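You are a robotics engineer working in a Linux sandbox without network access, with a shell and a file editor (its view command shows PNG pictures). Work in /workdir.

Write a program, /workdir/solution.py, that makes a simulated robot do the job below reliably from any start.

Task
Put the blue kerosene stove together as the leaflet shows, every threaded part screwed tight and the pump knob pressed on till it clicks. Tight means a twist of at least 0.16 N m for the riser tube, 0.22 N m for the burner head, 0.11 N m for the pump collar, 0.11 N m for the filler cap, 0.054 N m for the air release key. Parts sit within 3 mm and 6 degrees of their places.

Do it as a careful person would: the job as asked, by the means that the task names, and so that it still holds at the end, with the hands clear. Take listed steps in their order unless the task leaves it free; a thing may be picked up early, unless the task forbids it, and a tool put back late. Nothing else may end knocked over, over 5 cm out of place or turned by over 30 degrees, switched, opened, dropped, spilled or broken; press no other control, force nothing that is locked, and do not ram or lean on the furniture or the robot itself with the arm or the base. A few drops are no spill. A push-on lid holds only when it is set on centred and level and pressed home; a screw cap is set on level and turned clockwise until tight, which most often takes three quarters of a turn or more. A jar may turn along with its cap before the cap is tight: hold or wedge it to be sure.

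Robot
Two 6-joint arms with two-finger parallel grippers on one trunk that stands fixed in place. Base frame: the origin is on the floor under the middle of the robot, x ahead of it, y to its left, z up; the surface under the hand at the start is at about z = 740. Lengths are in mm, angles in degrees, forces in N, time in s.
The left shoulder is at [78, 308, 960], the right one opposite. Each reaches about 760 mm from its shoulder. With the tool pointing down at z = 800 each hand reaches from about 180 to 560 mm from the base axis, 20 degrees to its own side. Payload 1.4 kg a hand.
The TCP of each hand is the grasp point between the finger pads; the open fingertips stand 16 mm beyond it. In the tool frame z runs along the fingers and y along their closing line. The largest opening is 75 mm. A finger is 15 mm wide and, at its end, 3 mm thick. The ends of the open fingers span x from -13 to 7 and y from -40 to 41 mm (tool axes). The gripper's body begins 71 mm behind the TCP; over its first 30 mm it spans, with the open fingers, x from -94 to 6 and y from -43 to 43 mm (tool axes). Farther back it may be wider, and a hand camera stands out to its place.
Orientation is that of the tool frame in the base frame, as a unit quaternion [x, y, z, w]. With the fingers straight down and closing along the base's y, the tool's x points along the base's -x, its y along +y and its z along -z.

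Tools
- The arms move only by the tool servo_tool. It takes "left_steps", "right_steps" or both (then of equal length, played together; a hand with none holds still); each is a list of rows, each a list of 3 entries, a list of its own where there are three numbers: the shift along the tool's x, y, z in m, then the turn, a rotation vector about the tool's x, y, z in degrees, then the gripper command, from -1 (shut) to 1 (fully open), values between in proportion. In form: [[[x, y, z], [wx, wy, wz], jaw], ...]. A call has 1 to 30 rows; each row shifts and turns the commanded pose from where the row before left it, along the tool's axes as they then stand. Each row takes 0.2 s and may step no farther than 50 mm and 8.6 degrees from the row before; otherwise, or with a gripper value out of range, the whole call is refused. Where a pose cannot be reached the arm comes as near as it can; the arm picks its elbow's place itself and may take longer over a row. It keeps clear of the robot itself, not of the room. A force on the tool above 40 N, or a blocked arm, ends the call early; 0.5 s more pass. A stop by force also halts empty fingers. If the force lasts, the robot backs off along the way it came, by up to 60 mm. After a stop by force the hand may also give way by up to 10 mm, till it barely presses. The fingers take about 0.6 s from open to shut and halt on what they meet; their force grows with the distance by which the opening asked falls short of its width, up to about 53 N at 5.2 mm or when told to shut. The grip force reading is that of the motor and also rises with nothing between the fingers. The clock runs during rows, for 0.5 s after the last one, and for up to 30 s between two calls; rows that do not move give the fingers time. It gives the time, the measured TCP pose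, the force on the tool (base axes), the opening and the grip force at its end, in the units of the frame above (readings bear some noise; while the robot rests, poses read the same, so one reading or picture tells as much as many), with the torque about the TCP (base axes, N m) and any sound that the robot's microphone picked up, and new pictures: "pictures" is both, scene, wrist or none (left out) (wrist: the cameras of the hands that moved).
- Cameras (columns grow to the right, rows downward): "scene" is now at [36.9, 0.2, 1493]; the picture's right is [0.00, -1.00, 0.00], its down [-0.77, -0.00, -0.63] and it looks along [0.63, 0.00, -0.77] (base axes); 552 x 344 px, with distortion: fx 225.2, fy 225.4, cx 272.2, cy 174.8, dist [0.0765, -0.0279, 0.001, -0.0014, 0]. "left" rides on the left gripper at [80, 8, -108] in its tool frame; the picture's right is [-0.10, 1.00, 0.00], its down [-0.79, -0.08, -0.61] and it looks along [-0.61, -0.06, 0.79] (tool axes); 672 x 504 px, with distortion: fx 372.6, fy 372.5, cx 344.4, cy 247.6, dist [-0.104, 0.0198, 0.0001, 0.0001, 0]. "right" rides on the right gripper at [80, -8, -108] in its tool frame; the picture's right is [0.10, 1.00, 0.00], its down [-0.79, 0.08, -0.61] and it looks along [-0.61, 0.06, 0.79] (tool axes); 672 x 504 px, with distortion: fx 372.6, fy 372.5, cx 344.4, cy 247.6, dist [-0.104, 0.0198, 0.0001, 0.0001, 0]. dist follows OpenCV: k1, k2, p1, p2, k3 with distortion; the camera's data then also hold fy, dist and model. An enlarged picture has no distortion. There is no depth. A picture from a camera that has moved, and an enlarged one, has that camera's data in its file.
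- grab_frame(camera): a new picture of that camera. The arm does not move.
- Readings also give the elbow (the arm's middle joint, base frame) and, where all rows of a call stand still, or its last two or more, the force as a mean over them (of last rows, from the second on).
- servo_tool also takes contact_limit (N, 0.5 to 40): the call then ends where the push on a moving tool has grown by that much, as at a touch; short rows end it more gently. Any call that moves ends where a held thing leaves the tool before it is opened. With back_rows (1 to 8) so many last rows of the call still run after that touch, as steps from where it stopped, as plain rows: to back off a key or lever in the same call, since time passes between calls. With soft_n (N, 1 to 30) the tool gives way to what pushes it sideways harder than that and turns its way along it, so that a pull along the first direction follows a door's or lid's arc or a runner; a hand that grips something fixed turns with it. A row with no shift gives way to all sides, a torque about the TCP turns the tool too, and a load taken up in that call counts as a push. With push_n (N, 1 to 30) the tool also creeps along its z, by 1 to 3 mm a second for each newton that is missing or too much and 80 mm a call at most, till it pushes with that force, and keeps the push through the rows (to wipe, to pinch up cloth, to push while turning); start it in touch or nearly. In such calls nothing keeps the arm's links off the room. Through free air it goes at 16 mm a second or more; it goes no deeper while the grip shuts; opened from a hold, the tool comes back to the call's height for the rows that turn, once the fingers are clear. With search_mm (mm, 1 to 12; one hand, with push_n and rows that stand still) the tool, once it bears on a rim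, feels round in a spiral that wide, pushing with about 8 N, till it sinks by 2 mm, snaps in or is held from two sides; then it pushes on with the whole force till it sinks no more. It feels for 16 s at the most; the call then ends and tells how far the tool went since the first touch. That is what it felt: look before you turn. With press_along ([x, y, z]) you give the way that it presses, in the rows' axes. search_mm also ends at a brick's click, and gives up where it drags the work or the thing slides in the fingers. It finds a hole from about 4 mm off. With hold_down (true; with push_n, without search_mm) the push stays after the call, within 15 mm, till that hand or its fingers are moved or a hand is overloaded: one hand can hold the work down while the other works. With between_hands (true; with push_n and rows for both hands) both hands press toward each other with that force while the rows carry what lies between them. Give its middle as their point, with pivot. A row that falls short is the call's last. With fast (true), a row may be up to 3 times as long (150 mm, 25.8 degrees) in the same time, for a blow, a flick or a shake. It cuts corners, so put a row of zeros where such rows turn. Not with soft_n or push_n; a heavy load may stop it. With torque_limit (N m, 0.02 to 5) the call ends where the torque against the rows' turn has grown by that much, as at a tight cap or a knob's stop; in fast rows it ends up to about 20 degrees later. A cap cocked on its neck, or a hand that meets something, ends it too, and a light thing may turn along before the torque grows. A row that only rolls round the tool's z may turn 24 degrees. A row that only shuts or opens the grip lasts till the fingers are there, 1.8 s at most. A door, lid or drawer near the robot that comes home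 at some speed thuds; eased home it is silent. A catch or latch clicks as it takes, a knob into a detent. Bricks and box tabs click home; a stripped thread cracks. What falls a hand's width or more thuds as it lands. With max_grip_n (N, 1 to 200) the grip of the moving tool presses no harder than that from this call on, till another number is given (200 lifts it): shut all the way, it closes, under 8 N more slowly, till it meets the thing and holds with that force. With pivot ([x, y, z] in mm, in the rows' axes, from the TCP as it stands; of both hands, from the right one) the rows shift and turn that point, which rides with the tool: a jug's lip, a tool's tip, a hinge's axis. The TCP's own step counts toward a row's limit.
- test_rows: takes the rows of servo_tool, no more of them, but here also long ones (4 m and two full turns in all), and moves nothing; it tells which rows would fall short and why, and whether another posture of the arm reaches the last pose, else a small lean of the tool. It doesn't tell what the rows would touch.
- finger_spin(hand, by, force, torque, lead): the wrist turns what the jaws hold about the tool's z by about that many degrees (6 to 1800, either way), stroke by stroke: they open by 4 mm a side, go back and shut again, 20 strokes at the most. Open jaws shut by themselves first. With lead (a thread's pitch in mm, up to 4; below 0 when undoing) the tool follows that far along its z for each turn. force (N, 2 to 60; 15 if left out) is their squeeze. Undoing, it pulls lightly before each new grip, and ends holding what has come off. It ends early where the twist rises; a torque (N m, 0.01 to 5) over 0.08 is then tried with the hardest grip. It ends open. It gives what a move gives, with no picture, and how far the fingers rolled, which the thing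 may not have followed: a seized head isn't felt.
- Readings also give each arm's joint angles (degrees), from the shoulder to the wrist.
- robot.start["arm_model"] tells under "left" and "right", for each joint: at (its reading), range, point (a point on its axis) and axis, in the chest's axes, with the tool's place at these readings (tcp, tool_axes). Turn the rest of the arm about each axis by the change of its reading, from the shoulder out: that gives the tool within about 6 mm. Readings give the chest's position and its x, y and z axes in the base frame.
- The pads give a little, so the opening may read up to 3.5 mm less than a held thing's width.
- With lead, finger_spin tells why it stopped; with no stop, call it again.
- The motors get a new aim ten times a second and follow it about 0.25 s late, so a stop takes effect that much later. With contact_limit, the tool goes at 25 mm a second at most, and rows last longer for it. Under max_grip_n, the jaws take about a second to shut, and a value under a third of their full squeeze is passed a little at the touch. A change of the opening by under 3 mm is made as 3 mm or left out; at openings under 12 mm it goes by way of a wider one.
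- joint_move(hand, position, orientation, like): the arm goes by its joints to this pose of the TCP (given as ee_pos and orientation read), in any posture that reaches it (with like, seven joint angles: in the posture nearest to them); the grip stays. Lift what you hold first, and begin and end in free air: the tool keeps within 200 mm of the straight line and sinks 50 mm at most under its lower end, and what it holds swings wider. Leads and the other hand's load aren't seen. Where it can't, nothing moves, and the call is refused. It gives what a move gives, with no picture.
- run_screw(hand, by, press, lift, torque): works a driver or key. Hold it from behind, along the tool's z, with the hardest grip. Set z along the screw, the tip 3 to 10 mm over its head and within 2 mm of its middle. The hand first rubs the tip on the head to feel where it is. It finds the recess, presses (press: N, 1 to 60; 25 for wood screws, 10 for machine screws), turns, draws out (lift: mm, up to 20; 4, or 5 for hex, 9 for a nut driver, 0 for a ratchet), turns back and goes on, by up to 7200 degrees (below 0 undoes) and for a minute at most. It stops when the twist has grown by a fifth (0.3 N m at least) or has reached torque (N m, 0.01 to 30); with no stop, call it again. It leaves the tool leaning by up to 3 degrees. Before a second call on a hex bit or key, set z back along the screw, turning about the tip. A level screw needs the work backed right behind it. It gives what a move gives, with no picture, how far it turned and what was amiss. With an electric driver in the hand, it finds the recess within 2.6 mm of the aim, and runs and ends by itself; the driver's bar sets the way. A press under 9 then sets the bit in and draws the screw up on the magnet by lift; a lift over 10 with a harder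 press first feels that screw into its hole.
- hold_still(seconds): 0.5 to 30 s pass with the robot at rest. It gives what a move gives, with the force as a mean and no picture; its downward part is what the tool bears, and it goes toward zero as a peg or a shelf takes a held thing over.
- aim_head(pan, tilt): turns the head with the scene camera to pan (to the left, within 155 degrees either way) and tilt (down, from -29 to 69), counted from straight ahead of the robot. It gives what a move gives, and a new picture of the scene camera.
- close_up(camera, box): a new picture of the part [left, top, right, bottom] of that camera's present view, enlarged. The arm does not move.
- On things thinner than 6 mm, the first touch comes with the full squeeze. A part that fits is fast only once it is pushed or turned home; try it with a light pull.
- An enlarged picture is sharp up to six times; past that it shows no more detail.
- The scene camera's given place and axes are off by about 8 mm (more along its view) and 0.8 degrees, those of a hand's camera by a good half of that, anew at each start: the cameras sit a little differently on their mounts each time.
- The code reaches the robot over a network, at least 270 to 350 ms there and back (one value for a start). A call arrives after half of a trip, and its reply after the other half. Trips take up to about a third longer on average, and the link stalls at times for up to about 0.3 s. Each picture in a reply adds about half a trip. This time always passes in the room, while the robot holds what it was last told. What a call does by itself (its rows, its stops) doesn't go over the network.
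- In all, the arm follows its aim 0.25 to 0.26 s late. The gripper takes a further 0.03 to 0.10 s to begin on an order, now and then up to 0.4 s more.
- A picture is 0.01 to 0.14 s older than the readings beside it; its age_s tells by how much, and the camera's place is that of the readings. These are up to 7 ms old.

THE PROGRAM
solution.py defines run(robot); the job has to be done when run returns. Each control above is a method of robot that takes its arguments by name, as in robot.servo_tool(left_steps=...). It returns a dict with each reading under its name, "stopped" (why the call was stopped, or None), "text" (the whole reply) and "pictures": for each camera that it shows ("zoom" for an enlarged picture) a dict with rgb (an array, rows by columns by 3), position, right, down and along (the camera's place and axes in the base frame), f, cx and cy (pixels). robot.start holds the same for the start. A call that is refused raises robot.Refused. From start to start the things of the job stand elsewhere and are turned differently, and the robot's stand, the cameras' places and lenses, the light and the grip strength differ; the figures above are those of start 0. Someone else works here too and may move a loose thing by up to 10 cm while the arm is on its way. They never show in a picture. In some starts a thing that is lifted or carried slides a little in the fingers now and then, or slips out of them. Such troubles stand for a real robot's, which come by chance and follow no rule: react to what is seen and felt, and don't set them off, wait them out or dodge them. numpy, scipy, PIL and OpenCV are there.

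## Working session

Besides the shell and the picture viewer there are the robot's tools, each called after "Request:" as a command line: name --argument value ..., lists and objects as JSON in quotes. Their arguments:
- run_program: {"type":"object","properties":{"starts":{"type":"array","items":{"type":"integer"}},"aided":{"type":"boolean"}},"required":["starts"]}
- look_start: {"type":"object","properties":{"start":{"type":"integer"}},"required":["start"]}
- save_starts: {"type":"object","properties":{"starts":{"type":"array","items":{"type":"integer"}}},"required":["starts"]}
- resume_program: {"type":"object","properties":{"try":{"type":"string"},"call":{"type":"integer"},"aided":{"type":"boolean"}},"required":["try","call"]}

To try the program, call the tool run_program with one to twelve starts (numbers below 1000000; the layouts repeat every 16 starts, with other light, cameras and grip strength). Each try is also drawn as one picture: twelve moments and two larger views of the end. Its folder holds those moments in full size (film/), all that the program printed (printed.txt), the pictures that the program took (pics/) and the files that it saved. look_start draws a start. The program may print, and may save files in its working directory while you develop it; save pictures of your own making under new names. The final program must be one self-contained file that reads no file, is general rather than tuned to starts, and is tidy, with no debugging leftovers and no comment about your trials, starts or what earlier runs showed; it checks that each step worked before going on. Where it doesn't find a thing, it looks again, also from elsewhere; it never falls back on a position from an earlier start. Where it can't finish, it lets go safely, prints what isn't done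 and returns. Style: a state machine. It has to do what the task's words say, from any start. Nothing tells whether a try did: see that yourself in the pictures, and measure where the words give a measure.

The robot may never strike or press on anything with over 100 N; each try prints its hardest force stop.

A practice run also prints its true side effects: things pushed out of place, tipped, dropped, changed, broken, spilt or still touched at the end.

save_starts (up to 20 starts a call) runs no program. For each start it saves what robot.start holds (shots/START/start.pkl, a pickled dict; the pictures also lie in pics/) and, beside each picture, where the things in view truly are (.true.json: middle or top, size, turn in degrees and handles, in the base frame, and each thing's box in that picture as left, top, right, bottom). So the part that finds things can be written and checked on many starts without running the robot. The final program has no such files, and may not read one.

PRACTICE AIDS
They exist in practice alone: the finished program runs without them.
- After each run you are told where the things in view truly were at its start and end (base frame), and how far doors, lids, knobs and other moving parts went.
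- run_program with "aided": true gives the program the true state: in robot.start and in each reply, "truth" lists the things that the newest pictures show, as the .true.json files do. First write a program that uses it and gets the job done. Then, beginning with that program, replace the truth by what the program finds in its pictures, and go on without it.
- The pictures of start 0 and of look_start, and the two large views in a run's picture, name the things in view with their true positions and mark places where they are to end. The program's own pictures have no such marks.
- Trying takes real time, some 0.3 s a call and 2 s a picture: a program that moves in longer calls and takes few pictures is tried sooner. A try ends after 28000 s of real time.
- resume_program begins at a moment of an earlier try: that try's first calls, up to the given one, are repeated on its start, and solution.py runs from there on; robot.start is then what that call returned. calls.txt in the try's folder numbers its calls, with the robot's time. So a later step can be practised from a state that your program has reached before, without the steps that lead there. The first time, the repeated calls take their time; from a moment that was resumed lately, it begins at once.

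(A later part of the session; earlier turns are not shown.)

```bash
cd /workdir && cat src/c_models.py src/d_chain.py src/e_arm.py
```

```text
from b_vision import *


def finger_shapes(width):
    shapes = []
    for side in (1, -1):
        rings = [rectangle(x, sorted(side * (width / 2 + y) for y in across), z)
                 for z, x, across in ((15.5, (-7, 5.6), (0, 2.8)), (-2.7, (-21.6, 3.4), (0.1, 6.6)),
                                      (-45, (-58.8, 6.2), (2.5, 20.3)))]
        shapes += [Loft(rings[1], rings[0], GREY), Loft(rings[2], rings[1], GREY)]
    return shapes


def gripper_shapes(width):
    bases = [Loft(rectangle((-94, 7), sorted((side * (width / 2 + 2), side * (width / 2 + 28))), -62),
                  rectangle((-59, 7), sorted((side * (width / 2 + 2), side * (width / 2 + 21))), -45), GREY)
             for side in (1, -1)]
    return finger_shapes(width) + bases + [block((-94, 8), (-width / 2 - 30, width / 2 + 30), (-110, -58), GREY)]


DRUM = vec(164.3, 0, 0)
NECK = vec(164.3, -30.2, 118.0)
BARREL = vec(164.3, 30.2, 122.0)
SOCKETS = [flat_pose(77.6 * toward(angle) + UP * 43.2, angle) for angle in (60, 180, 300)]


def tank_shapes():
    corner = math.degrees(math.acos((94 - 66.3) / DRUM[0]))
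    outline = [94 * toward(a) for a in np.linspace(corner, 360 - corner, 50)]
    outline += [DRUM + 66.3 * toward(a) for a in np.linspace(-corner, corner, 34)]
    pipe = [3.95 * toward(a) for a in np.arange(22.5, 360, 45)]
    shapes = [prism(outline, 7, 9.4, BLUE, uprights=False),
              Lathe([(59.8, 9.4), (59.8, 103.4), (61.7, 103.4), (61.7, 104), (0, 104)], BLUE, DRUM, rims=[3]),
              Lathe([(13.6, 9.4), (13.6, 30.7), (2.8, 30.7), (2.8, 39), (0, 39)], BRASS, rims=[0, 1]),
              prism(pipe, 12.6, 105, BRASS, pose((0, 0, 20.6), turn([0, 90, 0]))),
              Lathe([(10.25, -14), (10.25, 0), (0, 0)], BRASS, NECK),
              Lathe([(7.5, 0), (7.5, 0.02), (0, 0.02)], GREY, NECK, rims=[1]),
              Lathe([(11.05, -18), (11.05, 0), (0, 0)], BRASS, BARREL),
              Lathe([(7.6, 0), (7.6, 0.02), (0, 0.02)], HOLE, BARREL, rims=[1])]
    for socket in SOCKETS:
        shapes += [block((-8.37, 8.37), (-7.39, 7.39), (-33.8, 0), BLUE, socket),
                   block((-4.84, 4.84), (-3.84, 3.84), (0, 0.02), HOLE, socket)]
    return shapes


def hexagon(across, z):
    return [across / math.sqrt(3) * toward(angle) + UP * z for angle in range(30, 390, 60)]


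class Kind:
    """A sort of part. It is pinched at height pinch, across width; period is the turn after which it looks the same.

    Its posts (x, y, z, radius) are upright cylinders that stand for it in checks of clearance.
    """

    def __init__(self, name, shapes, radius, height, pinch, width=None, period=0, posts=None):
        self.name, self.shapes, self.radius, self.height = name, shapes, radius, height
        self.pinch, self.width, self.period = pinch, width or 2 * radius, period
        self.posts = np.array(posts or [(0, 0, 0, radius), (0, 0, height, radius)], float)
        self.material = shapes[0].material
        self.middle = UP * height / 2


RISER = Kind('riser tube', [
    Lathe([(13.3, 0), (13.3, 6.1), (9, 10), (9, 18.8)], BRASS, rims=[0, 1]),
    Loft(hexagon(25.4, 18.8), hexagon(25.4, 37), BRASS), Loft(hexagon(25.4, 37), hexagon(20.8, 39.1), BRASS, False),
    Lathe([(10.1, 39.1), (10.1, 45.3), (3.9, 45.3), (3.9, 56.2), (3, 57), (0, 57)], BRASS, rims=[1, 2, 4])],
    14.7, 57, 26, 25.4, 60, [(0, 0, 0, 14), (0, 0, 45, 14), (0, 0, 57, 4)])
CUP = Kind('priming cup', [
    Lathe([(4.1, 0), (21, 0), (25.1, 6.9), (25.1, 13), (23, 13), (19, 2), (4.1, 2), (4.1, 0)], BRASS,
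          rims=[0, 2, 3, 4, 6])], 25.1, 13, 10)
HEAD = Kind('burner head', [
    Lathe([(12, 0), (12, 24), (25.15, 33.6), (25.15, 40.3), (21.4, 40.3), (21.4, 32.7), (5.55, 32.7), (5.55, 45),
           (4.5, 46), (0, 46)], BRASS, rims=[2, 3, 4, 6, 8])], 25.15, 46, 35,
    posts=[(0, 0, 0, 25), (0, 0, 40.3, 25), (0, 0, 46, 6)])
INNER_CAP = Kind('inner burner cap', [
    Lathe([(10.7, 0), (10.7, 16.3), (9.3, 18), (0, 18)], STEEL, rims=[0, 1])], 10.7, 18, 16)
OUTER_CAP = Kind('outer burner cap', [
    Lathe([(20.7, 0), (20.7, 25.3), (19.4, 28), (0, 28)], BLACK, rims=[0, 1, 2])], 20.7, 28, 18)
LEG = Kind('leg', [
    block((-4.9, 4.9), (-3.8, 3.8), (0, 154.5), BLACK), block((-31.6, -4.9), (-3.8, 3.8), (135, 144), BLACK)],
    6, 154.5, 135, 7.6, 360, [(0, 0, z, 6) for z in range(0, 150, 14)] + [(0, 0, 154.5, 6)]
    + [(x, 0, 144, 5.5) for x in (-10, -19, -28)])
RING = Kind('pot ring', [Lathe([(45, 0), (70, 0), (70, 7), (45, 7), (45, 0)], BLACK)]
            + [block((45, 70), (-4, 4), (7, 20), BLACK, flat_pose((0, 0, 0), angle)) for angle in range(0, 360, 90)],
            70, 20, 9, 25, 90, [(*57.5 * toward(a)[:2], 7 if a % 90 else 20, 13.5) for a in range(0, 360, 10)])
FILLER_CAP = Kind('filler cap', [
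    Lathe([(16.5, 0), (16.5, 17), (2.5, 17), (2.5, 24), (0, 24)], BRASS, rims=[0, 1, 3])], 16.5, 24, 10,
    posts=[(0, 0, 0, 16.5), (0, 0, 17, 16.5), (0, 0, 24, 3)])
KEY = Kind('air release key', [
    Lathe([(7.4, 0), (7.4, 9.5), (0, 9.5)], BRASS), block((-11.6, 11.6), (-2.1, 2.1), (10.3, 22), BRASS)],
    12, 22, 19, 4.2, 180)
PLUNGER = Kind('pump plunger', [
    Lathe([(2.9, 8), (2.9, 99), (0, 99)], STEEL, rims=[1]), Lathe([(0, 0), (7.3, 0), (7.3, 8), (0, 8)], BLACK)],
    7.4, 99, 84, 5.8, posts=[(0, 0, 0, 7.4), (0, 0, 8, 7.4)] + [(0, 0, z, 3) for z in range(19, 100, 10)])
COLLAR = Kind('pump collar', [
    Lathe([(16, 0), (16, 14.5), (15.6, 15), (3.65, 15), (3.65, 5)], BRASS, rims=[0, 1, 3])], 16, 15, 10)
KNOB = Kind('pump knob', [
    Lathe([(5.1, 0), (12.9, 7.7), (12.9, 20), (11.3, 22), (0, 22)], RED, rims=[0, 1, 2, 3])], 12.9, 22, 14)
RACK = Kind('rack', [
    block((-100, 100), (-29.7, 54.5), (0, 8.1), DARK_WOOD), block((-100, 100), (-15.8, 16), (8.1, 37.3), DARK_WOOD),
    Lathe([(7.75, 0), (7.75, 0.02), (0, 0.02)], HOLE, (75, 0, 37.3), rims=[1])], 110, 37.3, 0, period=360,
    posts=[(x, 0, 37.3, 20) for x in range(-88, 89, 22)] + [(x, y, 8.1, 26) for x in range(-80, 81, 32) for y in (-8, 33)])
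RACK_LEGS = [flat_pose((x, 0, 9), -90) for x in (25, -25, -75)]
RACK_PLUNGER = pose((75, 0, 10))
TANK = Kind('tank', tank_shapes(), 165, 122, 0, period=360, posts=[
    (0, 0, 9.4, 94), (82, 0, 9.4, 80), (*DRUM[:2], 9.4, 66.3), (*DRUM[:2], 104, 61.7), (*NECK, 10.3), (*BARREL, 11),
    (0, 0, 30.7, 13.6), (0, 0, 39, 4)] + [(*socket[:3, 3], 10) for socket in SOCKETS]
    + [(x, 0, 24.6, 6) for x in range(20, 105, 10)])


class Thing:
    """A part and where it is, or is thought to be."""

    def __init__(self, kind, frame):
        self.kind, self.frame = kind, frame

    @property
    def place(self):
        return self.frame[:3, 3]

    @property
    def posts(self):
        posts = np.c_[apply(self.frame, self.kind.posts[:, :3]), self.kind.posts[:, 3]]
        posts[:, 2] += posts[:, 3] * math.sin(math.radians(lean_of(self.frame)))
        return posts


def hull_points(width):
    """Points on the outside of the gripper and its camera, about 10 mm apart where they may come near things."""
    points = []
    for z in np.r_[15.5, 8, np.arange(-2.7, -57, -9)]:
        back = np.interp(-z, [-15.5, 2.7, 45, 57], [-7, -21.6, -58.8, -75])
        outer = np.interp(-z, [-15.5, 2.7, 45, 57], [2.8, 6.6, 20.3, 26])
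        for x in np.linspace(back, 5.6, int((5.6 - back) / 10) + 2):
            points += [(x, side * (width / 2 + y), z) for side in (1, -1) for y in (0, outer)]
    across = max(width / 2 + 29, 46)
    points += [(x, y, -60) for x in np.linspace(-94, 7, 8) for y in np.linspace(-across, across, 9)]
    points += [(x, y, z) for x in (-94, -44, 7) for y in (-44, 0, 44) for z in (-85, -110, -140, -175)]
    points += [(x, y, z) for x in (40, 62, 80, 98) for y in (-24, 0, 24) for z in (-90, -125)]
    return np.array(points)


def gap_between(points, posts):
    """The least distance from points (x, y, z, radius) to posts; below zero where they overlap."""
    if not len(posts):
        return 1e3
    side = np.hypot(points[:, None, 0] - posts[:, 0], points[:, None, 1] - posts[:, 1]) - posts[:, 3] - points[:, 3:]
    over = points[:, None, 2] - posts[:, 2]
    return float((np.hypot(np.maximum(side, 0), np.maximum(over, 0)) + np.minimum(np.maximum(side, over), 0)).min())
from c_models import *


# ---------------------------------------------------------------------------
# Kinematics. Joints: swivel, shoulder, elbow, wrist pitch, wrist yaw, roll
# ---------------------------------------------------------------------------

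SHOULDER, UPPER_ARM, FOREARM, WRIST, HAND = vec(20, 0, 0), vec(0, 0, 264), vec(245, 0, 60), 74.0, vec(44, 0, 166.3)
LOWEST, HIGHEST = vec(-140, -80, 24, -84, -84, -114), vec(140, 112, 168, 84, 84, 114)


def link_frames(base, joints):
    """The frames at the six joints and the tool's frame."""
    swivel, shoulder, elbow, pitch, yaw, roll = joints
    frames = [flat_pose(base, swivel)]
    for offset, rotation in ((SHOULDER, turn([0, shoulder, 0])), (UPPER_ARM, turn([0, elbow - 90, 0])),
                             (FOREARM, turn([0, pitch - 90, 0])), (-UP * WRIST, turn([yaw, 0, 0])),
                             (0 * UP, TOOL_DOWN @ turn([0, 0, roll])), (HAND, None)):
        frames.append(frames[-1] @ pose(offset, rotation))
    return frames


def tool_at(base, joints):
    return link_frames(base, joints)[-1]


def joints_for(base, tool, stretch=False):
    """The joints that give this tool pose, or None where it lies beyond the stretched arm."""
    wrist = apply(tool, -HAND) - base
    swivel = heading(wrist)
    axes = turn([0, 0, -swivel]) @ tool[:3, :3] @ TOOL_DOWN
    tilt = math.atan2(axes[0, 2], axes[2, 2])
    yaw = -math.degrees(math.asin(np.clip(axes[1, 2], -1, 1)))
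    roll = -math.degrees(math.atan2(axes[1, 0], axes[1, 1]))
    out, up = math.hypot(*wrist[:2]) + WRIST * math.sin(tilt) - SHOULDER[0], wrist[2] + WRIST * math.cos(tilt)
    upper, fore = norm(UPPER_ARM), norm(FOREARM)
    cosine = (out * out + up * up - upper ** 2 - fore ** 2) / (2 * upper * fore)
    if abs(cosine) > 1 and not stretch:
        return None
    bend = math.acos(np.clip(cosine, -1, 1))
    shoulder = math.degrees(math.atan2(out, up) - math.atan2(fore * math.sin(bend), upper + fore * math.cos(bend)))
    elbow = math.degrees(bend + math.atan2(FOREARM[2], FOREARM[0]))
    return vec(swivel, shoulder, elbow, math.degrees(tilt) + 180 - shoulder - elbow, yaw, roll)


def joint_slack(joints):
    """How many degrees the joints stand inside their working ranges."""
    return -90.0 if joints is None else float(np.minimum(joints - LOWEST, HIGHEST - joints).min())


def joint_twists(base, joints, point):
    """Per joint, the motion of a point on the tool (mm per radian) and the joint's axis."""
    frames = link_frames(base, joints)
    axes = np.array([frame[:3, column] for frame, column in zip(frames, (2, 1, 1, 1, 0, 2))])
    return np.cross(axes, point - np.array([frame[:3, 3] for frame in frames[:6]])), axes
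from d_chain import *

SIDES = {'left': 1, 'right': -1}
STIFFNESS = vec(80, 80, 80, 10, 10, 10) * 1000 * math.pi / 180
USUAL_FRICTION = vec(0.4, 1.5, 1.3, 1.1, 1.05, 0.8)
TREMBLE = vec(0.5, 1.7, -1.3, 1.1, 1.0, 0.8)
TRAILING = vec(0, 0, 0, 0.4, 0.4, 0.4)


def read_pose(reply, side):
    return pose(reply[side + '_ee_pos'], Rotation.from_quat(reply[side + '_orientation']).as_matrix())


class Drive:
    """Moves the joints of one arm along given paths, leading each joint by the friction that it has shown."""

    def __init__(self, robot, side):
        self.robot, self.side, self.sign = robot, side, SIDES[side]
        model = robot.start['arm_model'][side]
        self.base = vec(*model['point'][0][:2], model['point'][1][2]) + robot.start['chest position']
        self.joints = None
        self.play = np.zeros(6)
        self.read(robot.start)
        self.halt()
        self.sag, self.friction = vec(0, 0, -0.5, 0.3, 0, 0), USUAL_FRICTION.copy()
        self.jaw = 75.0

    def read(self, reply):
        self.reply = reply
        angles = np.array(reply[self.side + '_joint angles'])[[0, 1, 3, 4, 5, 6]] - vec(0, 0, 0, 0, 90, 0)
        angles *= vec(-self.sign, 1, 1, 1, self.sign, -self.sign)
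        tool = tool_at(self.base, angles)
        shifts, axes = joint_twists(self.base, angles, tool[:3, 3])
        slopes = np.vstack([np.radians(shifts.T) * 0.5, axes.T * 0.8, np.eye(6)])
        gap = twist_between(tool, read_pose(reply, self.side)) * vec(0.5, 0.5, 0.5, 0.8, 0.8, 0.8)
        joints = angles + np.linalg.lstsq(slopes, np.r_[gap, np.zeros(6)], rcond=None)[0]
        if self.joints is not None:
            self.play = np.clip(self.play + (joints - self.joints) / 0.15, -1, 1)
        self.joints = joints
        self.width = reply[self.side + '_grip_width']

    def load_for(self, joints, force, torque=(0, 0, 0)):
        """By how much the motors must lead for the tool to give this force (N) and torque (N m)."""
        shifts, axes = joint_twists(self.base, joints, tool_at(self.base, joints)[:3, 3])
        return (shifts @ force + axes @ torque * 1000) / STIFFNESS

    def force_for(self, shift):
        """The force that would move the free tool by shift."""
        shifts, _ = joint_twists(self.base, self.joints, tool_at(self.base, self.joints)[:3, 3])
        return np.linalg.solve(np.radians(shifts.T / STIFFNESS) @ shifts, shift)

    def orders(self, path):
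        """Motor orders that take the joints along path; each joint is led by its friction, the way it has to go."""
        orders, at, before = [], self.joints, self.joints
        for index, joints in enumerate(path):
            moving = abs(joints - at) > 0.04
            self.way = np.where(moving, np.sign(joints - at), self.way)
            pace = (joints - before) * TRAILING * (index < len(path) - 1)
            orders.append(joints + self.sag + self.way * self.friction + pace)
            at, before = np.where(moving, joints, at), joints
        return orders

    def rows(self, orders, jaw=None, counts=None, fast=False):
        rows = []
        self.jaw = self.jaw if jaw is None else jaw
        for order, count in zip(orders, self.row_counts(orders, fast) if counts is None else counts):
            for part in np.linspace(self.order, order, count + 1)[1:]:
                aim = tool_at(self.base, part)
                step = twist_between(np.eye(4), inverse(self.aim) @ aim)
                rows.append([(step[:3] / 1000).tolist(), step[3:].tolist(), float(np.clip(self.jaw / 37.5 - 1, -1, 1))])
                self.aim = aim
            self.order = order
        return rows

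    def row_counts(self, orders, fast=False):
        aims = [self.aim] + [tool_at(self.base, order) for order in orders]
        steps = [twist_between(*pair) / (3 if fast else 1) for pair in zip(aims, aims[1:])]
        return [int(max(norm(step[:3]) / 45, norm(step[3:]) / 8)) + 1 for step in steps]

    def send(self, rows, **options):
        play_rows({self: rows}, **options)

    def halt(self):
        self.order, self.aim, self.way = self.joints, tool_at(self.base, self.joints), np.zeros(6)

    def follow(self, path, jaw=None, fast=False, before=()):
        """Go along a path through free air, and learn from where the joints come to rest."""
        start = self.joints
        orders = self.orders(path)
        self.send(list(before) + self.rows(orders + orders[-1:], jaw, fast=fast), fast=fast)
        if not self.reply['stopped']:
            miss = np.clip(path[-1] - self.joints, -1.5, 1.5) * (abs(self.joints - start) > 0.5)
            self.sag += 0.4 * miss
            self.friction = np.clip(self.friction + 0.3 * miss * self.way, 0.4 * USUAL_FRICTION, 1.6 * USUAL_FRICTION)

    def settle(self, joints):
        """Come to rest at joints with a fading tremble, which takes the joints through their friction."""
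        swings = np.linspace(3.5, 1, 10) * (-1) ** np.arange(10) * np.r_[0.5, np.ones(8), 0.5]
        orders = [joints + self.sag + swing * TREMBLE for swing in np.r_[swings, 0]]
        self.send(self.rows(orders, fast=True), fast=True)
        self.way = np.zeros(6)
        self.sag += 0.7 * np.clip(joints - self.joints, -1, 1)


def play_rows(rows_of, **options):
    """Play the rows of one arm or of both together; a stop ends them."""
    robot, count = next(iter(rows_of)).robot, max(len(rows) for rows in rows_of.values())
    for first in range(0, count, 30):
        reply = robot.servo_tool(**{arm.side + '_steps': rows[first:first + 30] for arm, rows in rows_of.items()},
                                 **options)
        for arm in rows_of:
            arm.read(reply)
            if reply['stopped']:
                arm.halt()
        if reply['stopped']:
            print('stopped:', reply['stopped'])
            break
```

```bash
cd /workdir && cat src/f_belief.py src/g_hand.py exp.py devlog.py dv.py mont.py mock.py
```

```text
from e_arm import *


# ---------------------------------------------------------------------------
# What is known of the arms' and cameras' errors and of the tank's place
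# ---------------------------------------------------------------------------

TABLE = 740.0
UNMODELLED = np.diag(vec(0.45, 0.45, 0.45, 0.14, 0.14, 0.14) ** 2)


class Belief:
    """Least-squares estimate of all unknowns from the sightings so far."""

    def __init__(self):
        self.values, self.priors, self.spreads = np.zeros(0), np.zeros(0), np.zeros(0)
        self.covariance = np.zeros((0, 0))
        self.sightings = []

    def add(self, priors, spreads):
        """New unknowns; returns their indices."""
        index = np.arange(len(priors)) + len(self.values)
        self.values, self.priors = np.r_[self.values, priors], np.r_[self.priors, priors]
        self.spreads = np.r_[self.spreads, spreads]
        self.covariance = block_diag(self.covariance, np.diag(np.square(spreads)))
        return index

    def slopes(self, predict, index):
        here = predict(self.values)
        steps = np.eye(len(self.values))[index] * 1e-3
        return np.array([twist_between(here, predict(self.values + step)) for step in steps]).T / 1e-3

    def doubt(self, predict, index):
        slopes = self.slopes(predict, index)
        return slopes @ self.covariance[np.ix_(index, index)] @ slopes.T + UNMODELLED

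    def observe(self, predict, index, seen, information):
        """Take in that the pose predict(values) was seen at seen."""
        weight = np.linalg.inv(np.linalg.inv(information + 1e-6 * np.eye(6)) + UNMODELLED)
        self.sightings.append([predict, index, seen, weight, self.slopes(predict, index)])
        for _ in range(3):
            normal = np.diag(self.spreads ** -2.0)
            pull = normal @ (self.priors - self.values)
            for predict, index, seen, weight, slopes in self.sightings:
                miss = twist_between(predict(self.values), seen)
                trust = slopes.T @ weight / (1 + miss @ weight @ miss / 40)
                normal[np.ix_(index, index)] += trust @ slopes
                pull[index] += trust @ miss
            self.covariance = np.linalg.inv(normal)
            self.values = self.values + self.covariance @ pull
            for sighting in self.sightings[-8:]:
                sighting[4] = self.slopes(*sighting[:2])
from f_belief import *

ARM_ERRORS = {'offsets': ([0] * 6, [1, 1, 1, 2.5, 2.5, 2.5]),
              'backlash': ([0.19, 0.02, 0.02, 0.1, 0.15, 0.08], [0.05] * 6),
              'droop': ([0] * 6, [0.01, 0.5, 0.5, 0.5, 0.5, 0.5]),
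              'tool': ([0] * 6, [3, 3, 3, 1.5, 1.5, 1.5]),
              'base': ([0] * 6, [4, 4, 3, 0.4, 0.4, 0.7])}
CLEAR_SIGHT = unit(vec(-0.3, -0.02, 1))


class Bench:
    """The things on the table, as far as they are known."""

    def __init__(self):
        self.belief = Belief()
        self.things = []
        self.tank = None

    def posts(self, without=()):
        return np.vstack([np.zeros((0, 4))] + [thing.posts for thing in self.things if thing not in without])

    def bodies(self, without=()):
        return [(thing.kind.shapes, thing.frame) for thing in self.things if thing not in without]


class Hand(Drive):
    """An arm with its gripper and camera; poses are where the tool truly is, as far as the belief tells."""

    def __init__(self, robot, side, bench):
        self.bench, self.belief = bench, bench.belief
        self.held, self.grip = None, None
        super().__init__(robot, side)
        self.unknowns = self.belief.add(*(np.ravel(column) for column in zip(*ARM_ERRORS.values())))
        self.lens = View(robot.start['pictures'][side])
        self.mount = inverse(read_pose(robot.start, side)) @ self.lens.told

    def read(self, reply):
        super().read(reply)
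        if self.held:
            self.held.frame = self.tool @ self.grip

    def model(self, joints, play):
        """The true tool pose at this posture as a function of the unknowns."""
        middle = apply(tool_at(self.base, joints), vec(-44, 0, -100))
        levers = joint_twists(self.base, joints, middle)[0][:, 2] / 300

        def tool(values):
            offsets, backlash, droop, slant, footing = values[self.unknowns].reshape(5, 6)
            frame = tool_at(self.base, joints + offsets - backlash * play + droop * levers)
            return nudged(frame @ nudged(np.eye(4), slant), footing, self.base)
        return tool

    def tool_for(self, joints, play=0):
        return self.model(joints, play)(self.belief.values)

    @property
    def tool(self):
        return self.tool_for(self.joints, self.play)

    def joints_for(self, tool, play=0):
        """The joint readings at which the tool truly has this pose, or None."""
        joints = joints_for(self.base, tool, stretch=True)
        for _ in range(3):
            wanted = tool_at(self.base, joints) @ inverse(self.tool_for(joints, play)) @ tool
            joints = joints_for(self.base, wanted, stretch=True)
        return joints_for(self.base, wanted)

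    def reaches(self, tool, slack=0.0):
        return joint_slack(joints_for(self.base, tool, stretch=True)) > -20 and joint_slack(self.joints_for(tool)) > slack

    def outline(self, width):
        """Points (x, y, z, radius) of the gripper and of what it holds, in the tool's frame."""
        points = hull_points(width)
        points = np.c_[points, np.zeros(len(points))]
        if self.held:
            posts = self.held.kind.posts
            points = np.vstack([points, np.c_[apply(self.grip, posts[:, :3]), posts[:, 3]]])
        return points

    def gap(self, tool, outline, posts):
        points = np.c_[apply(tool, outline[:, :3]), outline[:, 3]]
        return min(gap_between(points, posts), points[:, 2].min() - TABLE + 12)

    def line(self, goal, step=30.0, turning=6.0, start=None):
        start = self.tool if start is None else start
        twist = twist_between(start, goal)
        count = int(max(norm(twist[:3]) / step, norm(twist[3:]) / turning)) + 1
        return [self.joints_for(nudged(start, twist * part)) for part in np.arange(1, count + 1) / count]

    def raised(self, joints, height):
        """Joints with the tool lifted to height, tipped outward as far as the reach makes that necessary."""
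        tool = tool_at(self.base, joints)
        tool[2, 3] = max(height, tool[2, 3])
        for tip in range(0, 50, 4):
            lifted = joints_for(self.base, nudged(tool, np.r_[0, 0, 0, tip * toward(joints[0] - 90)]))
            if joint_slack(lifted) > -3:
                return lifted
        return joints - vec(0, 12, 0, 0, 0, 0)

    def route(self, end, width, start=None):
        """A path of joints that keeps clear of the things on the table, and the least gap on it."""
        start = self.joints if start is None else start
        outline, posts = self.outline(width), self.bench.posts([self.held])
        ends = [self.tool_for(joints) for joints in (start, end)]
        gaps = [self.gap(tool, outline, posts) for tool in ends]
        best, widest = None, -1e9
        for lift in (None, 0, 30, 60, 100, 150, 210):
            stops = [start, end]
            if lift is not None:
                height = max(tool[2, 3] for tool in ends) + lift
                stops[1:1] = [self.raised(joints, height) for joints in stops]
            path = [joints for pair in zip(stops, stops[1:]) for joints in self.between(*pair)]
            least = 1e9
            for joints in path:
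                tool = self.tool_for(joints)
                wanted = min([22] + [gap + 0.25 * norm(tool[:3, 3] - near[:3, 3]) for gap, near in zip(gaps, ends)])
                least = min(least, self.gap(tool, outline, posts) - wanted + 1)
            if least > widest:
                best, widest = path, least
            if least >= 0:
                break
        return best, widest

    def between(self, start, end):
        """Joints on the way from start to end, a row apart."""
        joints = np.linspace(start, end, 5)
        tools = [tool_at(self.base, part) for part in joints]
        steps = [twist_between(*pair) for pair in zip(tools, tools[1:])]
        count = 4 * max(max(norm(step[:3]) / 48, norm(step[3:]) / 13) for step in steps)
        return list(np.linspace(start, end, int(count + 0.97) + 1)[1:])

    def travel(self, goal, jaw=None, first=()):
        """Go to goal through free air, after the path first."""
        start = first[-1] if len(first) else self.joints
        width = self.width if self.held else max(self.jaw, self.jaw if jaw is None else jaw)
        path, _ = self.route(self.joints_for(goal), width, start)
        self.follow(list(first) + path + [self.joints_for(goal)], jaw, fast=True)

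    def go(self, goal, jaw=None, step=20.0):
        self.follow(self.line(goal, step), jaw)

    def grasp(self, jaw, rows=3):
        self.send(self.rows([self.order] * rows, jaw))

    def seeing(self, point, distance, pitch, roll, lean=0.0):
        """A tool pose from which point shows clear of the fingers."""
        axes = tool_axes(heading(point - self.base), pitch) @ turn([lean, 0, 0]) @ turn([0, 0, roll])
        return pose(point - axes @ (self.mount[:3, 3] + distance * CLEAR_SIGHT), axes)

    def find_mount(self):
        view = self.look()
        fit = fit_body([view], finger_shapes(self.width), self.tool, [5, 5, 5, 0.01, 0.01, 0.01], 12, TABLE,
                       lambda view, frame: [(gripper_shapes(self.width)[4:], frame)])
        print(self.side, (inverse(self.tool) @ fit.frame)[:3, 3], fit.support)
        self.mount = inverse(fit.frame) @ view.frame

    def look(self, at=None, magnify=1.0):
        if at is None:
            view = View(self.robot.grab_frame(camera=self.side)['pictures'][self.side])
        else:
            self.lens.frame = self.tool @ self.mount
            view = zoomed(self.robot, self.side, self.lens, at, magnify)
        tool, mount = self.model(self.joints, self.play), self.mount
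        view.place, view.unknowns = lambda values: tool(values) @ mount, self.unknowns
        view.frame = view.place(self.belief.values)
        view.gripper = [(gripper_shapes(self.width), self.tool)]
        self.robot.note('view', frame=view.frame, tool=self.tool, width=self.width, side=self.side, joints=self.joints, play=self.play, things=[(t.kind.name, t.frame) for t in self.bench.things], held=self.held and self.held.kind.name, mount=self.mount)
        return view


def zoomed(robot, camera, lens, at, magnify):
    half = vec(lens.width, lens.height) / magnify / 2
    middle = np.clip(lens.project(at), half, vec(lens.width, lens.height) - half)
    box = [int(round(edge)) for edge in np.r_[middle - half, middle + half]]
    return View(robot.close_up(camera=camera, box=box)['pictures']['zoom'])


class Tank(Thing):
    MIDDLE = pose((70, 0, 40))

    def __init__(self, bench, place):
        self.kind, self.bench, self.belief = TANK, bench, bench.belief
        self.unknowns = self.belief.add(place, [15, 15, 4])

    def loosen(self, shift, turning, place=None):
        place = self.belief.values[self.unknowns] if place is None else place
        self.unknowns = self.belief.add(place, [shift, shift, turning])

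    @property
    def frame(self):
        x, y, yaw = self.belief.values[self.unknowns]
        return flat_pose((x, y, TABLE), yaw)

    def sight(self, views):
        view, unknowns, frozen = views[0], self.unknowns, views[0].frame

        def predict(values):
            x, y, yaw = values[unknowns]
            return frozen @ inverse(view.place(values)) @ flat_pose((x, y, TABLE), yaw) @ self.MIDDLE
        index = np.r_[view.unknowns, unknowns]
        guess, doubt = predict(self.belief.values), self.belief.doubt(predict, index)
        reach = 2.5 * math.sqrt(np.trace(doubt[:3, :3]))
        others = view.gripper + self.bench.bodies([self])
        fit = fit_body(views, TANK.shapes, guess @ inverse(self.MIDDLE), 4 * doubt, reach, TABLE,
                       lambda view, frame: others, guess[:3, 3])
        fit.miss, fit.reach = twist_between(guess, fit.frame @ self.MIDDLE), reach
        if fit.support > 0.6:
            self.belief.observe(predict, index, fit.frame @ self.MIDDLE, fit.information)
        return fit
import sys; sys.path.insert(0,'/workdir'); sys.path.insert(0,'/workdir/src')
import time, pickle
from g_hand import *
from devlog import Log
np.set_printoptions(precision=2,suppress=True,linewidth=170)
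def truth(r,name):
    for t in r['truth']:
        if t['name']==name: return t
def tank_truth(r):
    t=truth(r,'stove tank'); return np.r_[(vec(*t['centre'])-68.3*toward(t['yaw']))[:2],t['yaw']]
def tr(r,name):
    t=truth(r,name); return t and (t['centre'],t['yaw'],t['tilt'],t['foot_top_z'])
def st(H):
    r=H.reply;h=H.side
    return f"t{r['time_s']} p{H.tool[:3,3].round(1)} F{r.get(h+'_mean force',r[h+'_wrist_force'])} T{r[h+'_wrist_torque']} w{r[h+'_grip_width']} g{r[h+'_grip_force']} {r['stopped'] or ''}"
def jgo(H,T,jaw=None):
    q=H.joints_for(T); n=int(abs(q-H.joints).max()/6)+1
    H.follow(np.linspace(H.joints,q,n+1)[1:],jaw)
import pickle, os, cv2, time
class Log:
    """wraps robot; appends (name,args,reply without rgb) to log.pkl; own copies of the pictures in p/"""
    def __init__(s,robot):
        s._r=robot; s.start=robot.start; s.Refused=robot.Refused; s._f=open('log.pkl','ab'); s._n=0; s.calls=0
        os.makedirs('p',exist_ok=True); s._rec('start',{},robot.start)
    def _rec(s,name,k,r):
        d={a:b for a,b in r.items() if a!='pictures'}; d['pictures']={}
        for c,p in (r.get('pictures') or {}).items():
            s._n+=1; p['n']=s._n
            p['file']=os.path.abspath(f'p/{s._n:03d}_{k.get("camera",c)[0]}{"z" if c=="zoom" else ""}.png')
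            cv2.imwrite(p['file'],p['rgb'][:,:,::-1],[cv2.IMWRITE_PNG_COMPRESSION,1])
            d['pictures'][c]={a:b for a,b in p.items() if a!='rgb'}
        d['call']=s.calls
        pickle.dump((name,k,d),s._f); s._f.flush()
    def note(s,tag,**k):
        pickle.dump(('note:'+tag,k,{'call':s.calls}),s._f); s._f.flush()
    def __getattr__(s,name):
        f=getattr(s._r,name)
        def g(**k):
            s.calls+=1
            t=time.time(); r=f(**k); r['real']=time.time()-t; s._rec(name,k,r); return r
        return g
def rundir(run):
    import glob
    return glob.glob(f'/workdir/runs/{int(run):03d}_*')[0]
def load(run):
    import glob, json
    d=rundir(run); out=[]
    with open(d+'/log.pkl','rb') as f:
        while True:
            try: e=pickle.load(f)
            except EOFError: break
            for c,p in e[2].get('pictures',{}).items():
                if 'file' not in p:
                    for j in glob.glob(f'{d}/pics/*_{c}.json'):
                        m=json.load(open(j))
                        if m['position']==list(p['position']) and m['cx']==p['cx'] and m['cy']==p['cy']: p['file']=j[:-4]+'png'
            out.append(e)
    return out
def rgb(p):
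    if 'rgb' not in p: p['rgb']=cv2.imread(p['file'])[:,:,::-1].copy()
    return p
import sys; sys.path.insert(0,'/workdir/src'); sys.path.insert(0,'/workdir')
from b_vision import *
from devlog import load, rgb, rundir
from mont import mont
np.set_printoptions(precision=2,suppress=True,linewidth=170)
def views(run):
    out=[]
    for n,k,r in load(run):
        for c,p in r.get('pictures',{}).items():
            v=View(rgb(p)); v.cam=k.get('camera',c); v.zoom=c=='zoom'; v.reply=r; v.file=p['file']; v.n=p['n']; out.append(v)
    return out
def draw(v,Es,s=1.0,frames=None,crop=None):
    im=cv2.resize(v.rgb[:,:,::-1],None,fx=s,fy=s,interpolation=cv2.INTER_CUBIC)
    for i,E in enumerate(Es):
        if not len(E.pixels): continue
        px=E.pixels if frames is None else v.project(apply(frames[i],E.local))
        sh=np.zeros(len(px)) if frames is None else E.shift(frames[i])
        t,w=E.targets(sh,1.5)
        for p,ww,o in zip(px,w,E.outline):
            cv2.circle(im,tuple(int(x) for x in((p+0.5)*s-0.5)*16),16 if s<2 else 20,((0,255,0) if o else (255,255,0)) if ww>0.3 else (255,0,255),-1,cv2.LINE_AA,4)
    if crop is not None:
        P=np.concatenate([E.pixels for E in Es]); a=np.maximum(P.min(0)-crop,0)*s; b=(P.max(0)+crop)*s
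        im=im[int(a[1]):int(b[1]),int(a[0]):int(b[0])]
    return im
def plot(x,y,title='',c=None,size=(300,220),line=False):
    W,H=size; im=np.full((H,W,3),255,np.uint8); x=np.asarray(x,float); Y=np.asarray(y,float).reshape(len(x),-1)
    x0,x1,y0,y1=x.min(),x.max(),Y.min(),Y.max(); x1+=1e-9;y1+=1e-9
    f=lambda a,b:(int(40+(a-x0)/(x1-x0)*(W-50)),int(H-20-(b-y0)/(y1-y0)*(H-40)))
    if y0<0<y1: cv2.line(im,f(x0,0),f(x1,0),(200,200,200))
    cols=[(200,0,0),(0,0,220),(0,150,0),(0,0,0),(180,0,180),(0,160,200)]
    for j in range(Y.shape[1]):
        for i in range(len(x)):
            col=cols[j] if c is None else cols[int(c[i]>0)]
            cv2.circle(im,f(x[i],Y[i,j]),2,col,-1)
            if line and i: cv2.line(im,f(x[i-1],Y[i-1,j]),f(x[i],Y[i,j]),col)
    for t,p in((title,(45,12)),(f'{y1:.2f}',(0,24)),(f'{y0:.2f}',(0,H-20)),(f'{x0:.1f}',(35,H-4)),(f'{x1:.1f}',(W-40,H-4))): cv2.putText(im,t,p,0,.38,(0,0,0))
    return im
import sys, cv2, numpy as np
def mont(files,out,cols=2,scale=1.0,label=True):
    ims=[cv2.imread(f) if isinstance(f,str) else f for f in files]
    ims=[cv2.resize(i,None,fx=scale,fy=scale,interpolation=cv2.INTER_CUBIC if scale>1 else cv2.INTER_AREA) if scale!=1 else i.copy() for i in ims]
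    h=max(i.shape[0] for i in ims); w=max(i.shape[1] for i in ims)
    rows=(len(ims)+cols-1)//cols
    M=np.zeros((rows*h,cols*w,3),np.uint8)
    for k,i in enumerate(ims):
        if label and isinstance(files[k],str): cv2.putText(i,files[k].split('/')[-1][:-4],(2,12),0,0.4,(0,255,255),1)
        M[k//cols*h:k//cols*h+i.shape[0],k%cols*w:k%cols*w+i.shape[1]]=i
    cv2.imwrite(out,M)
if __name__=='__main__':
    mont(sys.argv[4:],sys.argv[1],int(sys.argv[2]),float(sys.argv[3]))
"kinematic stand-in for the robot, to catch slips of the pen before a real run"
import sys,os,pickle,json,glob,runpy; sys.path.insert(0,'/workdir/src')
from e_arm import *
class Refused(Exception): pass
class Mock:
    Refused=Refused
    def __init__(s,n):
        s.start=pickle.load(open(f'/workdir/shots/{n%16}/start.pkl','rb')); s.t=0; s.pics=0
        s.start['truth']=json.load(open(glob.glob(f'/workdir/shots/{n%16}/pics/*scene.true.json')[0]))['things']
        s.r={k:v for k,v in s.start.items() if k!='pictures'}; s.T={h:read_pose(s.start,h) for h in SIDES}
    def servo_tool(s,fast=False,**k):
        n=0
        for h,sg in SIDES.items():
            for sh,w,j in k.get(h+'_steps',[]):
                m=3 if fast else 1
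                if norm(sh)>.05*m or norm(w)>8.6*m or abs(j)>1: raise Refused(str((sh,w,j)))
                s.T[h]=s.T[h]@pose(np.array(sh)*1000,turn(w)); s.r[h+'_grip_width']=max(37.5*(j+1),20); n=len(k[h+'_steps'])
            q=joints_for(vec(59.9,300*sg-.1,960.1),s.T[h])*[-sg,1,1,1,sg,-sg]+[0,0,0,0,90,0]
            s.r[h+'_joint angles']=list(np.insert(q,2,0)); s.r[h+'_ee_pos']=list(s.T[h][:3,3]); s.r[h+'_orientation']=list(Rotation.from_matrix(s.T[h][:3,:3]).as_quat())
        s.t+=.85+.2*n; s.r['time_s']=round(s.t,1); s.r['stopped']=None; s.r['text']=''; return dict(s.r)
    def grab_frame(s,camera): s.t+=.5; s.pics+=1; return {'pictures':{camera:dict(s.start['pictures'][camera],rgb=s.start['pictures'][camera]['rgb']*0+100)}}
    def close_up(s,camera,box): return {'pictures':{'zoom':s.grab_frame(camera)['pictures'][camera]}}
for n in map(int,sys.argv[1:]):
    d=f'/tmp/mock_start{n}'; os.system(f'rm -rf {d}'); os.makedirs(d); os.chdir(d); m=Mock(n); import time; t=time.process_time()
    runpy.run_path('/workdir/solution.py')['run'](m); sys.stdout=sys.__stdout__; print(n,'sim',round(m.t),'pics',m.pics,'cpu',round(time.process_time()-t))
```

Request:
run_program --starts '[0,16,32,48]' --aided true

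```text
start 0: the program crashed; ended at 156 s after 78 calls; force stops 0; side effects: pstove riser is still touched; pstove riser does not stay where it was left; picture: runs/014_start0/film.png
truly, at the start (base frame, mm): stove tank middle [518.0, 37.0, 801.0], turned -97.0 degrees; priming cup middle [452.0, -246.0, 746.0], turned -87.0 degrees; inner burner cap middle [618.0, -169.0, 749.0], turned -102.0 degrees; outer burner cap middle [583.0, -254.0, 754.0], turned -79.0 degrees; stove leg middle [402.0, 407.0, 827.0], turned -170.0 degrees; stove leg middle [411.0, 358.0, 827.0], turned -170.0 degrees; stove leg middle [419.0, 309.0, 827.0], turned -170.0 degrees; pot ring middle [617.0, 382.0, 750.0], turned -77.0 degrees; pump plunger middle [413.0, 257.0, 800.0], turned -80.0 degrees; riser tube middle [443.0, -183.0, 769.0], turned -75.0 degrees; burner head middle [435.0, -328.0, 763.0], turned -77.0 degrees; pump collar middle [522.0, -309.0, 747.0], turned -69.0 degrees; pump knob middle [679.0, -345.0, 751.0], turned -121.0 degrees; filler cap middle [401.0, 504.0, 752.0], turned -72.0 degrees; air release key middle [548.0, -362.0, 751.0], turned -83.0 degrees; stove leg rack middle [412.0, 333.0, 759.0], turned -80.0 degrees
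truly, at the end (base frame, mm): stove tank middle [499.0, 44.0, 801.0], turned -92.0 degrees; priming cup middle [452.0, -246.0, 746.0], turned -87.0 degrees; inner burner cap middle [618.0, -169.0, 749.0], turned -102.0 degrees; outer burner cap middle [583.0, -254.0, 754.0], turned -79.0 degrees; stove leg middle [402.0, 407.0, 827.0], turned -170.0 degrees; stove leg middle [411.0, 358.0, 827.0], turned -170.0 degrees; stove leg middle [419.0, 309.0, 827.0], turned -170.0 degrees; pot ring middle [617.0, 382.0, 750.0], turned -77.0 degrees; pump plunger middle [413.0, 257.0, 800.0], turned -80.0 degrees; riser tube middle [299.0, 132.0, 804.0], turned 10.0 degrees; burner head middle [435.0, -328.0, 763.0], turned -77.0 degrees; pump collar middle [522.0, -309.0, 747.0], turned -69.0 degrees; pump knob middle [679.0, -345.0, 751.0], turned -121.0 degrees; filler cap middle [401.0, 504.0, 752.0], turned -72.0 degrees; air release key middle [548.0, -362.0, 751.0], turned -83.0 degrees; stove leg rack middle [412.0, 333.0, 759.0], turned -80.0 degrees
Traceback (most recent call last):
  File "solution.py", line 33, in run
    screw(H,seat,2.5,4,45)
    ~~~~~^^^^^^^^^^^^^^^^^
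  File "/workdir/exp2.py", line 121, in screw
    a=min(step,180-gone); T=aim_for(H,seat,heading((T@H.grip)[:3,0]),off(H,seat)[2]); e=twist(H,ax,a,z=T); T=nudged(T,vec(0,0,0,0,0,-a),ax); gone+=a
                                                                                        ~~~~~^^^^^^^^^^^^
  File "/workdir/exp2.py", line 114, in twist
    O=[o+H.load_for(q,-UP*force) for o,q in zip(H.orders(path),path)]; H.send(H.rows(O+O[-1:],fast=True),fast=True)
                                                ~~~~~~~~^^^^^^
  File "/workdir/src/e_arm.py", line 56, in orders
    moving = abs(joints - at) > 0.04
                 ~~~~~~~^~~~
TypeError: unsupported operand type(s) for -: 'NoneType' and 'float'

start 16: the program crashed; ended at 121 s after 65 calls; force stops 0; side effects: pstove filler is still touched; picture: runs/014_start16/film.png
truly, at the start (base frame, mm): stove tank middle [518.0, 37.0, 801.0], turned -97.0 degrees; priming cup middle [452.0, -246.0, 746.0], turned -87.0 degrees; inner burner cap middle [618.0, -169.0, 749.0], turned -102.0 degrees; outer burner cap middle [583.0, -254.0, 754.0], turned -79.0 degrees; stove leg middle [402.0, 407.0, 827.0], turned -170.0 degrees; stove leg middle [411.0, 358.0, 827.0], turned -170.0 degrees; stove leg middle [419.0, 309.0, 827.0], turned -170.0 degrees; pot ring middle [617.0, 382.0, 750.0], turned -77.0 degrees; pump plunger middle [413.0, 257.0, 800.0], turned -80.0 degrees; riser tube middle [443.0, -183.0, 769.0], turned -75.0 degrees; burner head middle [435.0, -328.0, 763.0], turned -77.0 degrees; pump collar middle [522.0, -309.0, 747.0], turned -69.0 degrees; pump knob middle [679.0, -345.0, 751.0], turned -121.0 degrees; filler cap middle [401.0, 504.0, 752.0], turned -72.0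 degrees; air release key middle [548.0, -362.0, 751.0], turned -83.0 degrees; stove leg rack middle [412.0, 333.0, 759.0], turned -80.0 degrees
truly, at the end (base frame, mm): stove tank middle [293.0, 14.0, 801.0], turned -90.0 degrees; priming cup middle [452.0, -246.0, 746.0], turned -87.0 degrees; inner burner cap middle [618.0, -169.0, 749.0], turned -102.0 degrees; outer burner cap middle [583.0, -254.0, 754.0], turned -79.0 degrees; stove leg middle [402.0, 407.0, 827.0], turned -170.0 degrees; stove leg middle [411.0, 358.0, 827.0], turned -170.0 degrees; stove leg middle [419.0, 309.0, 827.0], turned -170.0 degrees; pot ring middle [617.0, 382.0, 750.0], turned -77.0 degrees; pump plunger middle [413.0, 257.0, 800.0], turned -80.0 degrees; riser tube middle [443.0, -183.0, 769.0], turned -75.0 degrees; burner head middle [435.0, -328.0, 763.0], turned -77.0 degrees; pump collar middle [522.0, -309.0, 747.0], turned -69.0 degrees; pump knob middle [679.0, -345.0, 751.0], turned -121.0 degrees; filler cap middle [311.0, 449.0, 1014.0], turned -71.0 degrees; air release key middle [548.0, -362.0, 751.0], turned -83.0 degrees; stove leg rack middle [412.0, 333.0, 759.0], turned -80.0 degrees
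Traceback (most recent call last):
  File "solution.py", line 33, in run
    screw(H,seat,2.5,4,45)
    ~~~~~^^^^^^^^^^^^^^^^^
  File "/workdir/exp2.py", line 121, in screw
    a=min(step,180-gone); T=aim_for(H,seat,heading((T@H.grip)[:3,0]),off(H,seat)[2]); e=twist(H,ax,a,z=T); T=nudged(T,vec(0,0,0,0,0,-a),ax); gone+=a
                                                                                        ~~~~~^^^^^^^^^^^^
  File "/workdir/exp2.py", line 114, in twist
    O=[o+H.load_for(q,-UP*force) for o,q in zip(H.orders(path),path)]; H.send(H.rows(O+O[-1:],fast=True),fast=True)
                                                ~~~~~~~~^^^^^^
  File "/workdir/src/e_arm.py", line 56, in orders
    moving = abs(joints - at) > 0.04
                 ~~~~~~~^~~~
TypeError: unsupported operand type(s) for -: 'NoneType' and 'float'

start 32: the program ran to its end; ended at 164 s after 81 calls; force stops 0; side effects: none; picture: runs/014_start32/film.png
truly, at the start (base frame, mm): stove tank middle [518.0, 37.0, 801.0], turned -97.0 degrees; priming cup middle [452.0, -246.0, 746.0], turned -87.0 degrees; inner burner cap middle [618.0, -169.0, 749.0], turned -102.0 degrees; outer burner cap middle [583.0, -254.0, 754.0], turned -79.0 degrees; stove leg middle [402.0, 407.0, 827.0], turned -170.0 degrees; stove leg middle [411.0, 358.0, 827.0], turned -170.0 degrees; stove leg middle [419.0, 309.0, 827.0], turned -170.0 degrees; pot ring middle [617.0, 382.0, 750.0], turned -77.0 degrees; pump plunger middle [413.0, 257.0, 800.0], turned -80.0 degrees; riser tube middle [443.0, -183.0, 769.0], turned -75.0 degrees; burner head middle [435.0, -328.0, 763.0], turned -77.0 degrees; pump collar middle [522.0, -309.0, 747.0], turned -69.0 degrees; pump knob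 middle [679.0, -345.0, 751.0], turned -121.0 degrees; filler cap middle [401.0, 504.0, 752.0], turned -72.0 degrees; air release key middle [548.0, -362.0, 751.0], turned -83.0 degrees; stove leg rack middle [412.0, 333.0, 759.0], turned -80.0 degrees
truly, at the end (base frame, mm): stove tank middle [429.0, 46.0, 801.0], turned -67.0 degrees; priming cup middle [452.0, -246.0, 746.0], turned -87.0 degrees; inner burner cap middle [618.0, -169.0, 749.0], turned -102.0 degrees; outer burner cap middle [583.0, -254.0, 754.0], turned -79.0 degrees; pot ring middle [617.0, 382.0, 750.0], turned -77.0 degrees; pump plunger middle [281.0, -39.0, 746.0], turned -155.0 degrees; riser tube middle [443.0, -183.0, 769.0], turned -75.0 degrees; burner head middle [435.0, -328.0, 763.0], turned -77.0 degrees; pump collar middle [522.0, -309.0, 747.0], turned -69.0 degrees; pump knob middle [679.0, -345.0, 751.0], turned -121.0 degrees; air release key middle [548.0, -362.0, 751.0], turned -83.0 degrees

start 48: the program ran to its end; ended at 164 s after 82 calls; force stops 0; side effects: none; picture: runs/014_start48/film.png
truly, at the start (base frame, mm): stove tank middle [518.0, 37.0, 801.0], turned -97.0 degrees; priming cup middle [452.0, -246.0, 746.0], turned -87.0 degrees; inner burner cap middle [618.0, -169.0, 749.0], turned -102.0 degrees; outer burner cap middle [583.0, -254.0, 754.0], turned -79.0 degrees; stove leg middle [402.0, 407.0, 827.0], turned -170.0 degrees; stove leg middle [411.0, 358.0, 827.0], turned -170.0 degrees; stove leg middle [419.0, 309.0, 827.0], turned -170.0 degrees; pot ring middle [617.0, 382.0, 750.0], turned -77.0 degrees; pump plunger middle [413.0, 257.0, 800.0], turned -80.0 degrees; riser tube middle [443.0, -183.0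, 769.0], turned -75.0 degrees; burner head middle [435.0, -328.0, 763.0], turned -77.0 degrees; pump collar middle [522.0, -309.0, 747.0], turned -69.0 degrees; pump knob middle [679.0, -345.0, 751.0], turned -121.0 degrees; filler cap middle [401.0, 504.0, 752.0], turned -72.0 degrees; air release key middle [548.0, -362.0, 751.0], turned -83.0 degrees; stove leg rack middle [412.0, 333.0, 759.0], turned -80.0 degrees
truly, at the end (base frame, mm): stove tank middle [293.0, 12.0, 801.0], turned -88.0 degrees; priming cup middle [452.0, -246.0, 746.0], turned -87.0 degrees; inner burner cap middle [618.0, -169.0, 749.0], turned -102.0 degrees; outer burner cap middle [583.0, -254.0, 754.0], turned -79.0 degrees; stove leg middle [384.0, 386.0, 827.0], turned -165.0 degrees; stove leg middle [397.0, 338.0, 827.0], turned -165.0 degrees; stove leg middle [410.0, 291.0, 827.0], turned -165.0 degrees; pot ring middle [617.0, 382.0, 750.0], turned -77.0 degrees; riser tube middle [443.0, -183.0, 769.0], turned -75.0 degrees; burner head middle [435.0, -328.0, 763.0], turned -77.0 degrees; pump collar middle [522.0, -309.0, 747.0], turned -69.0 degrees; pump knob middle [679.0, -345.0, 751.0], turned -121.0 degrees; filler cap middle [401.0, 504.0, 752.0], turned -72.0 degrees; air release key middle [548.0, -362.0, 751.0], turned -83.0 degrees; stove leg rack middle [400.0, 315.0, 759.0], turned -75.0 degrees
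```

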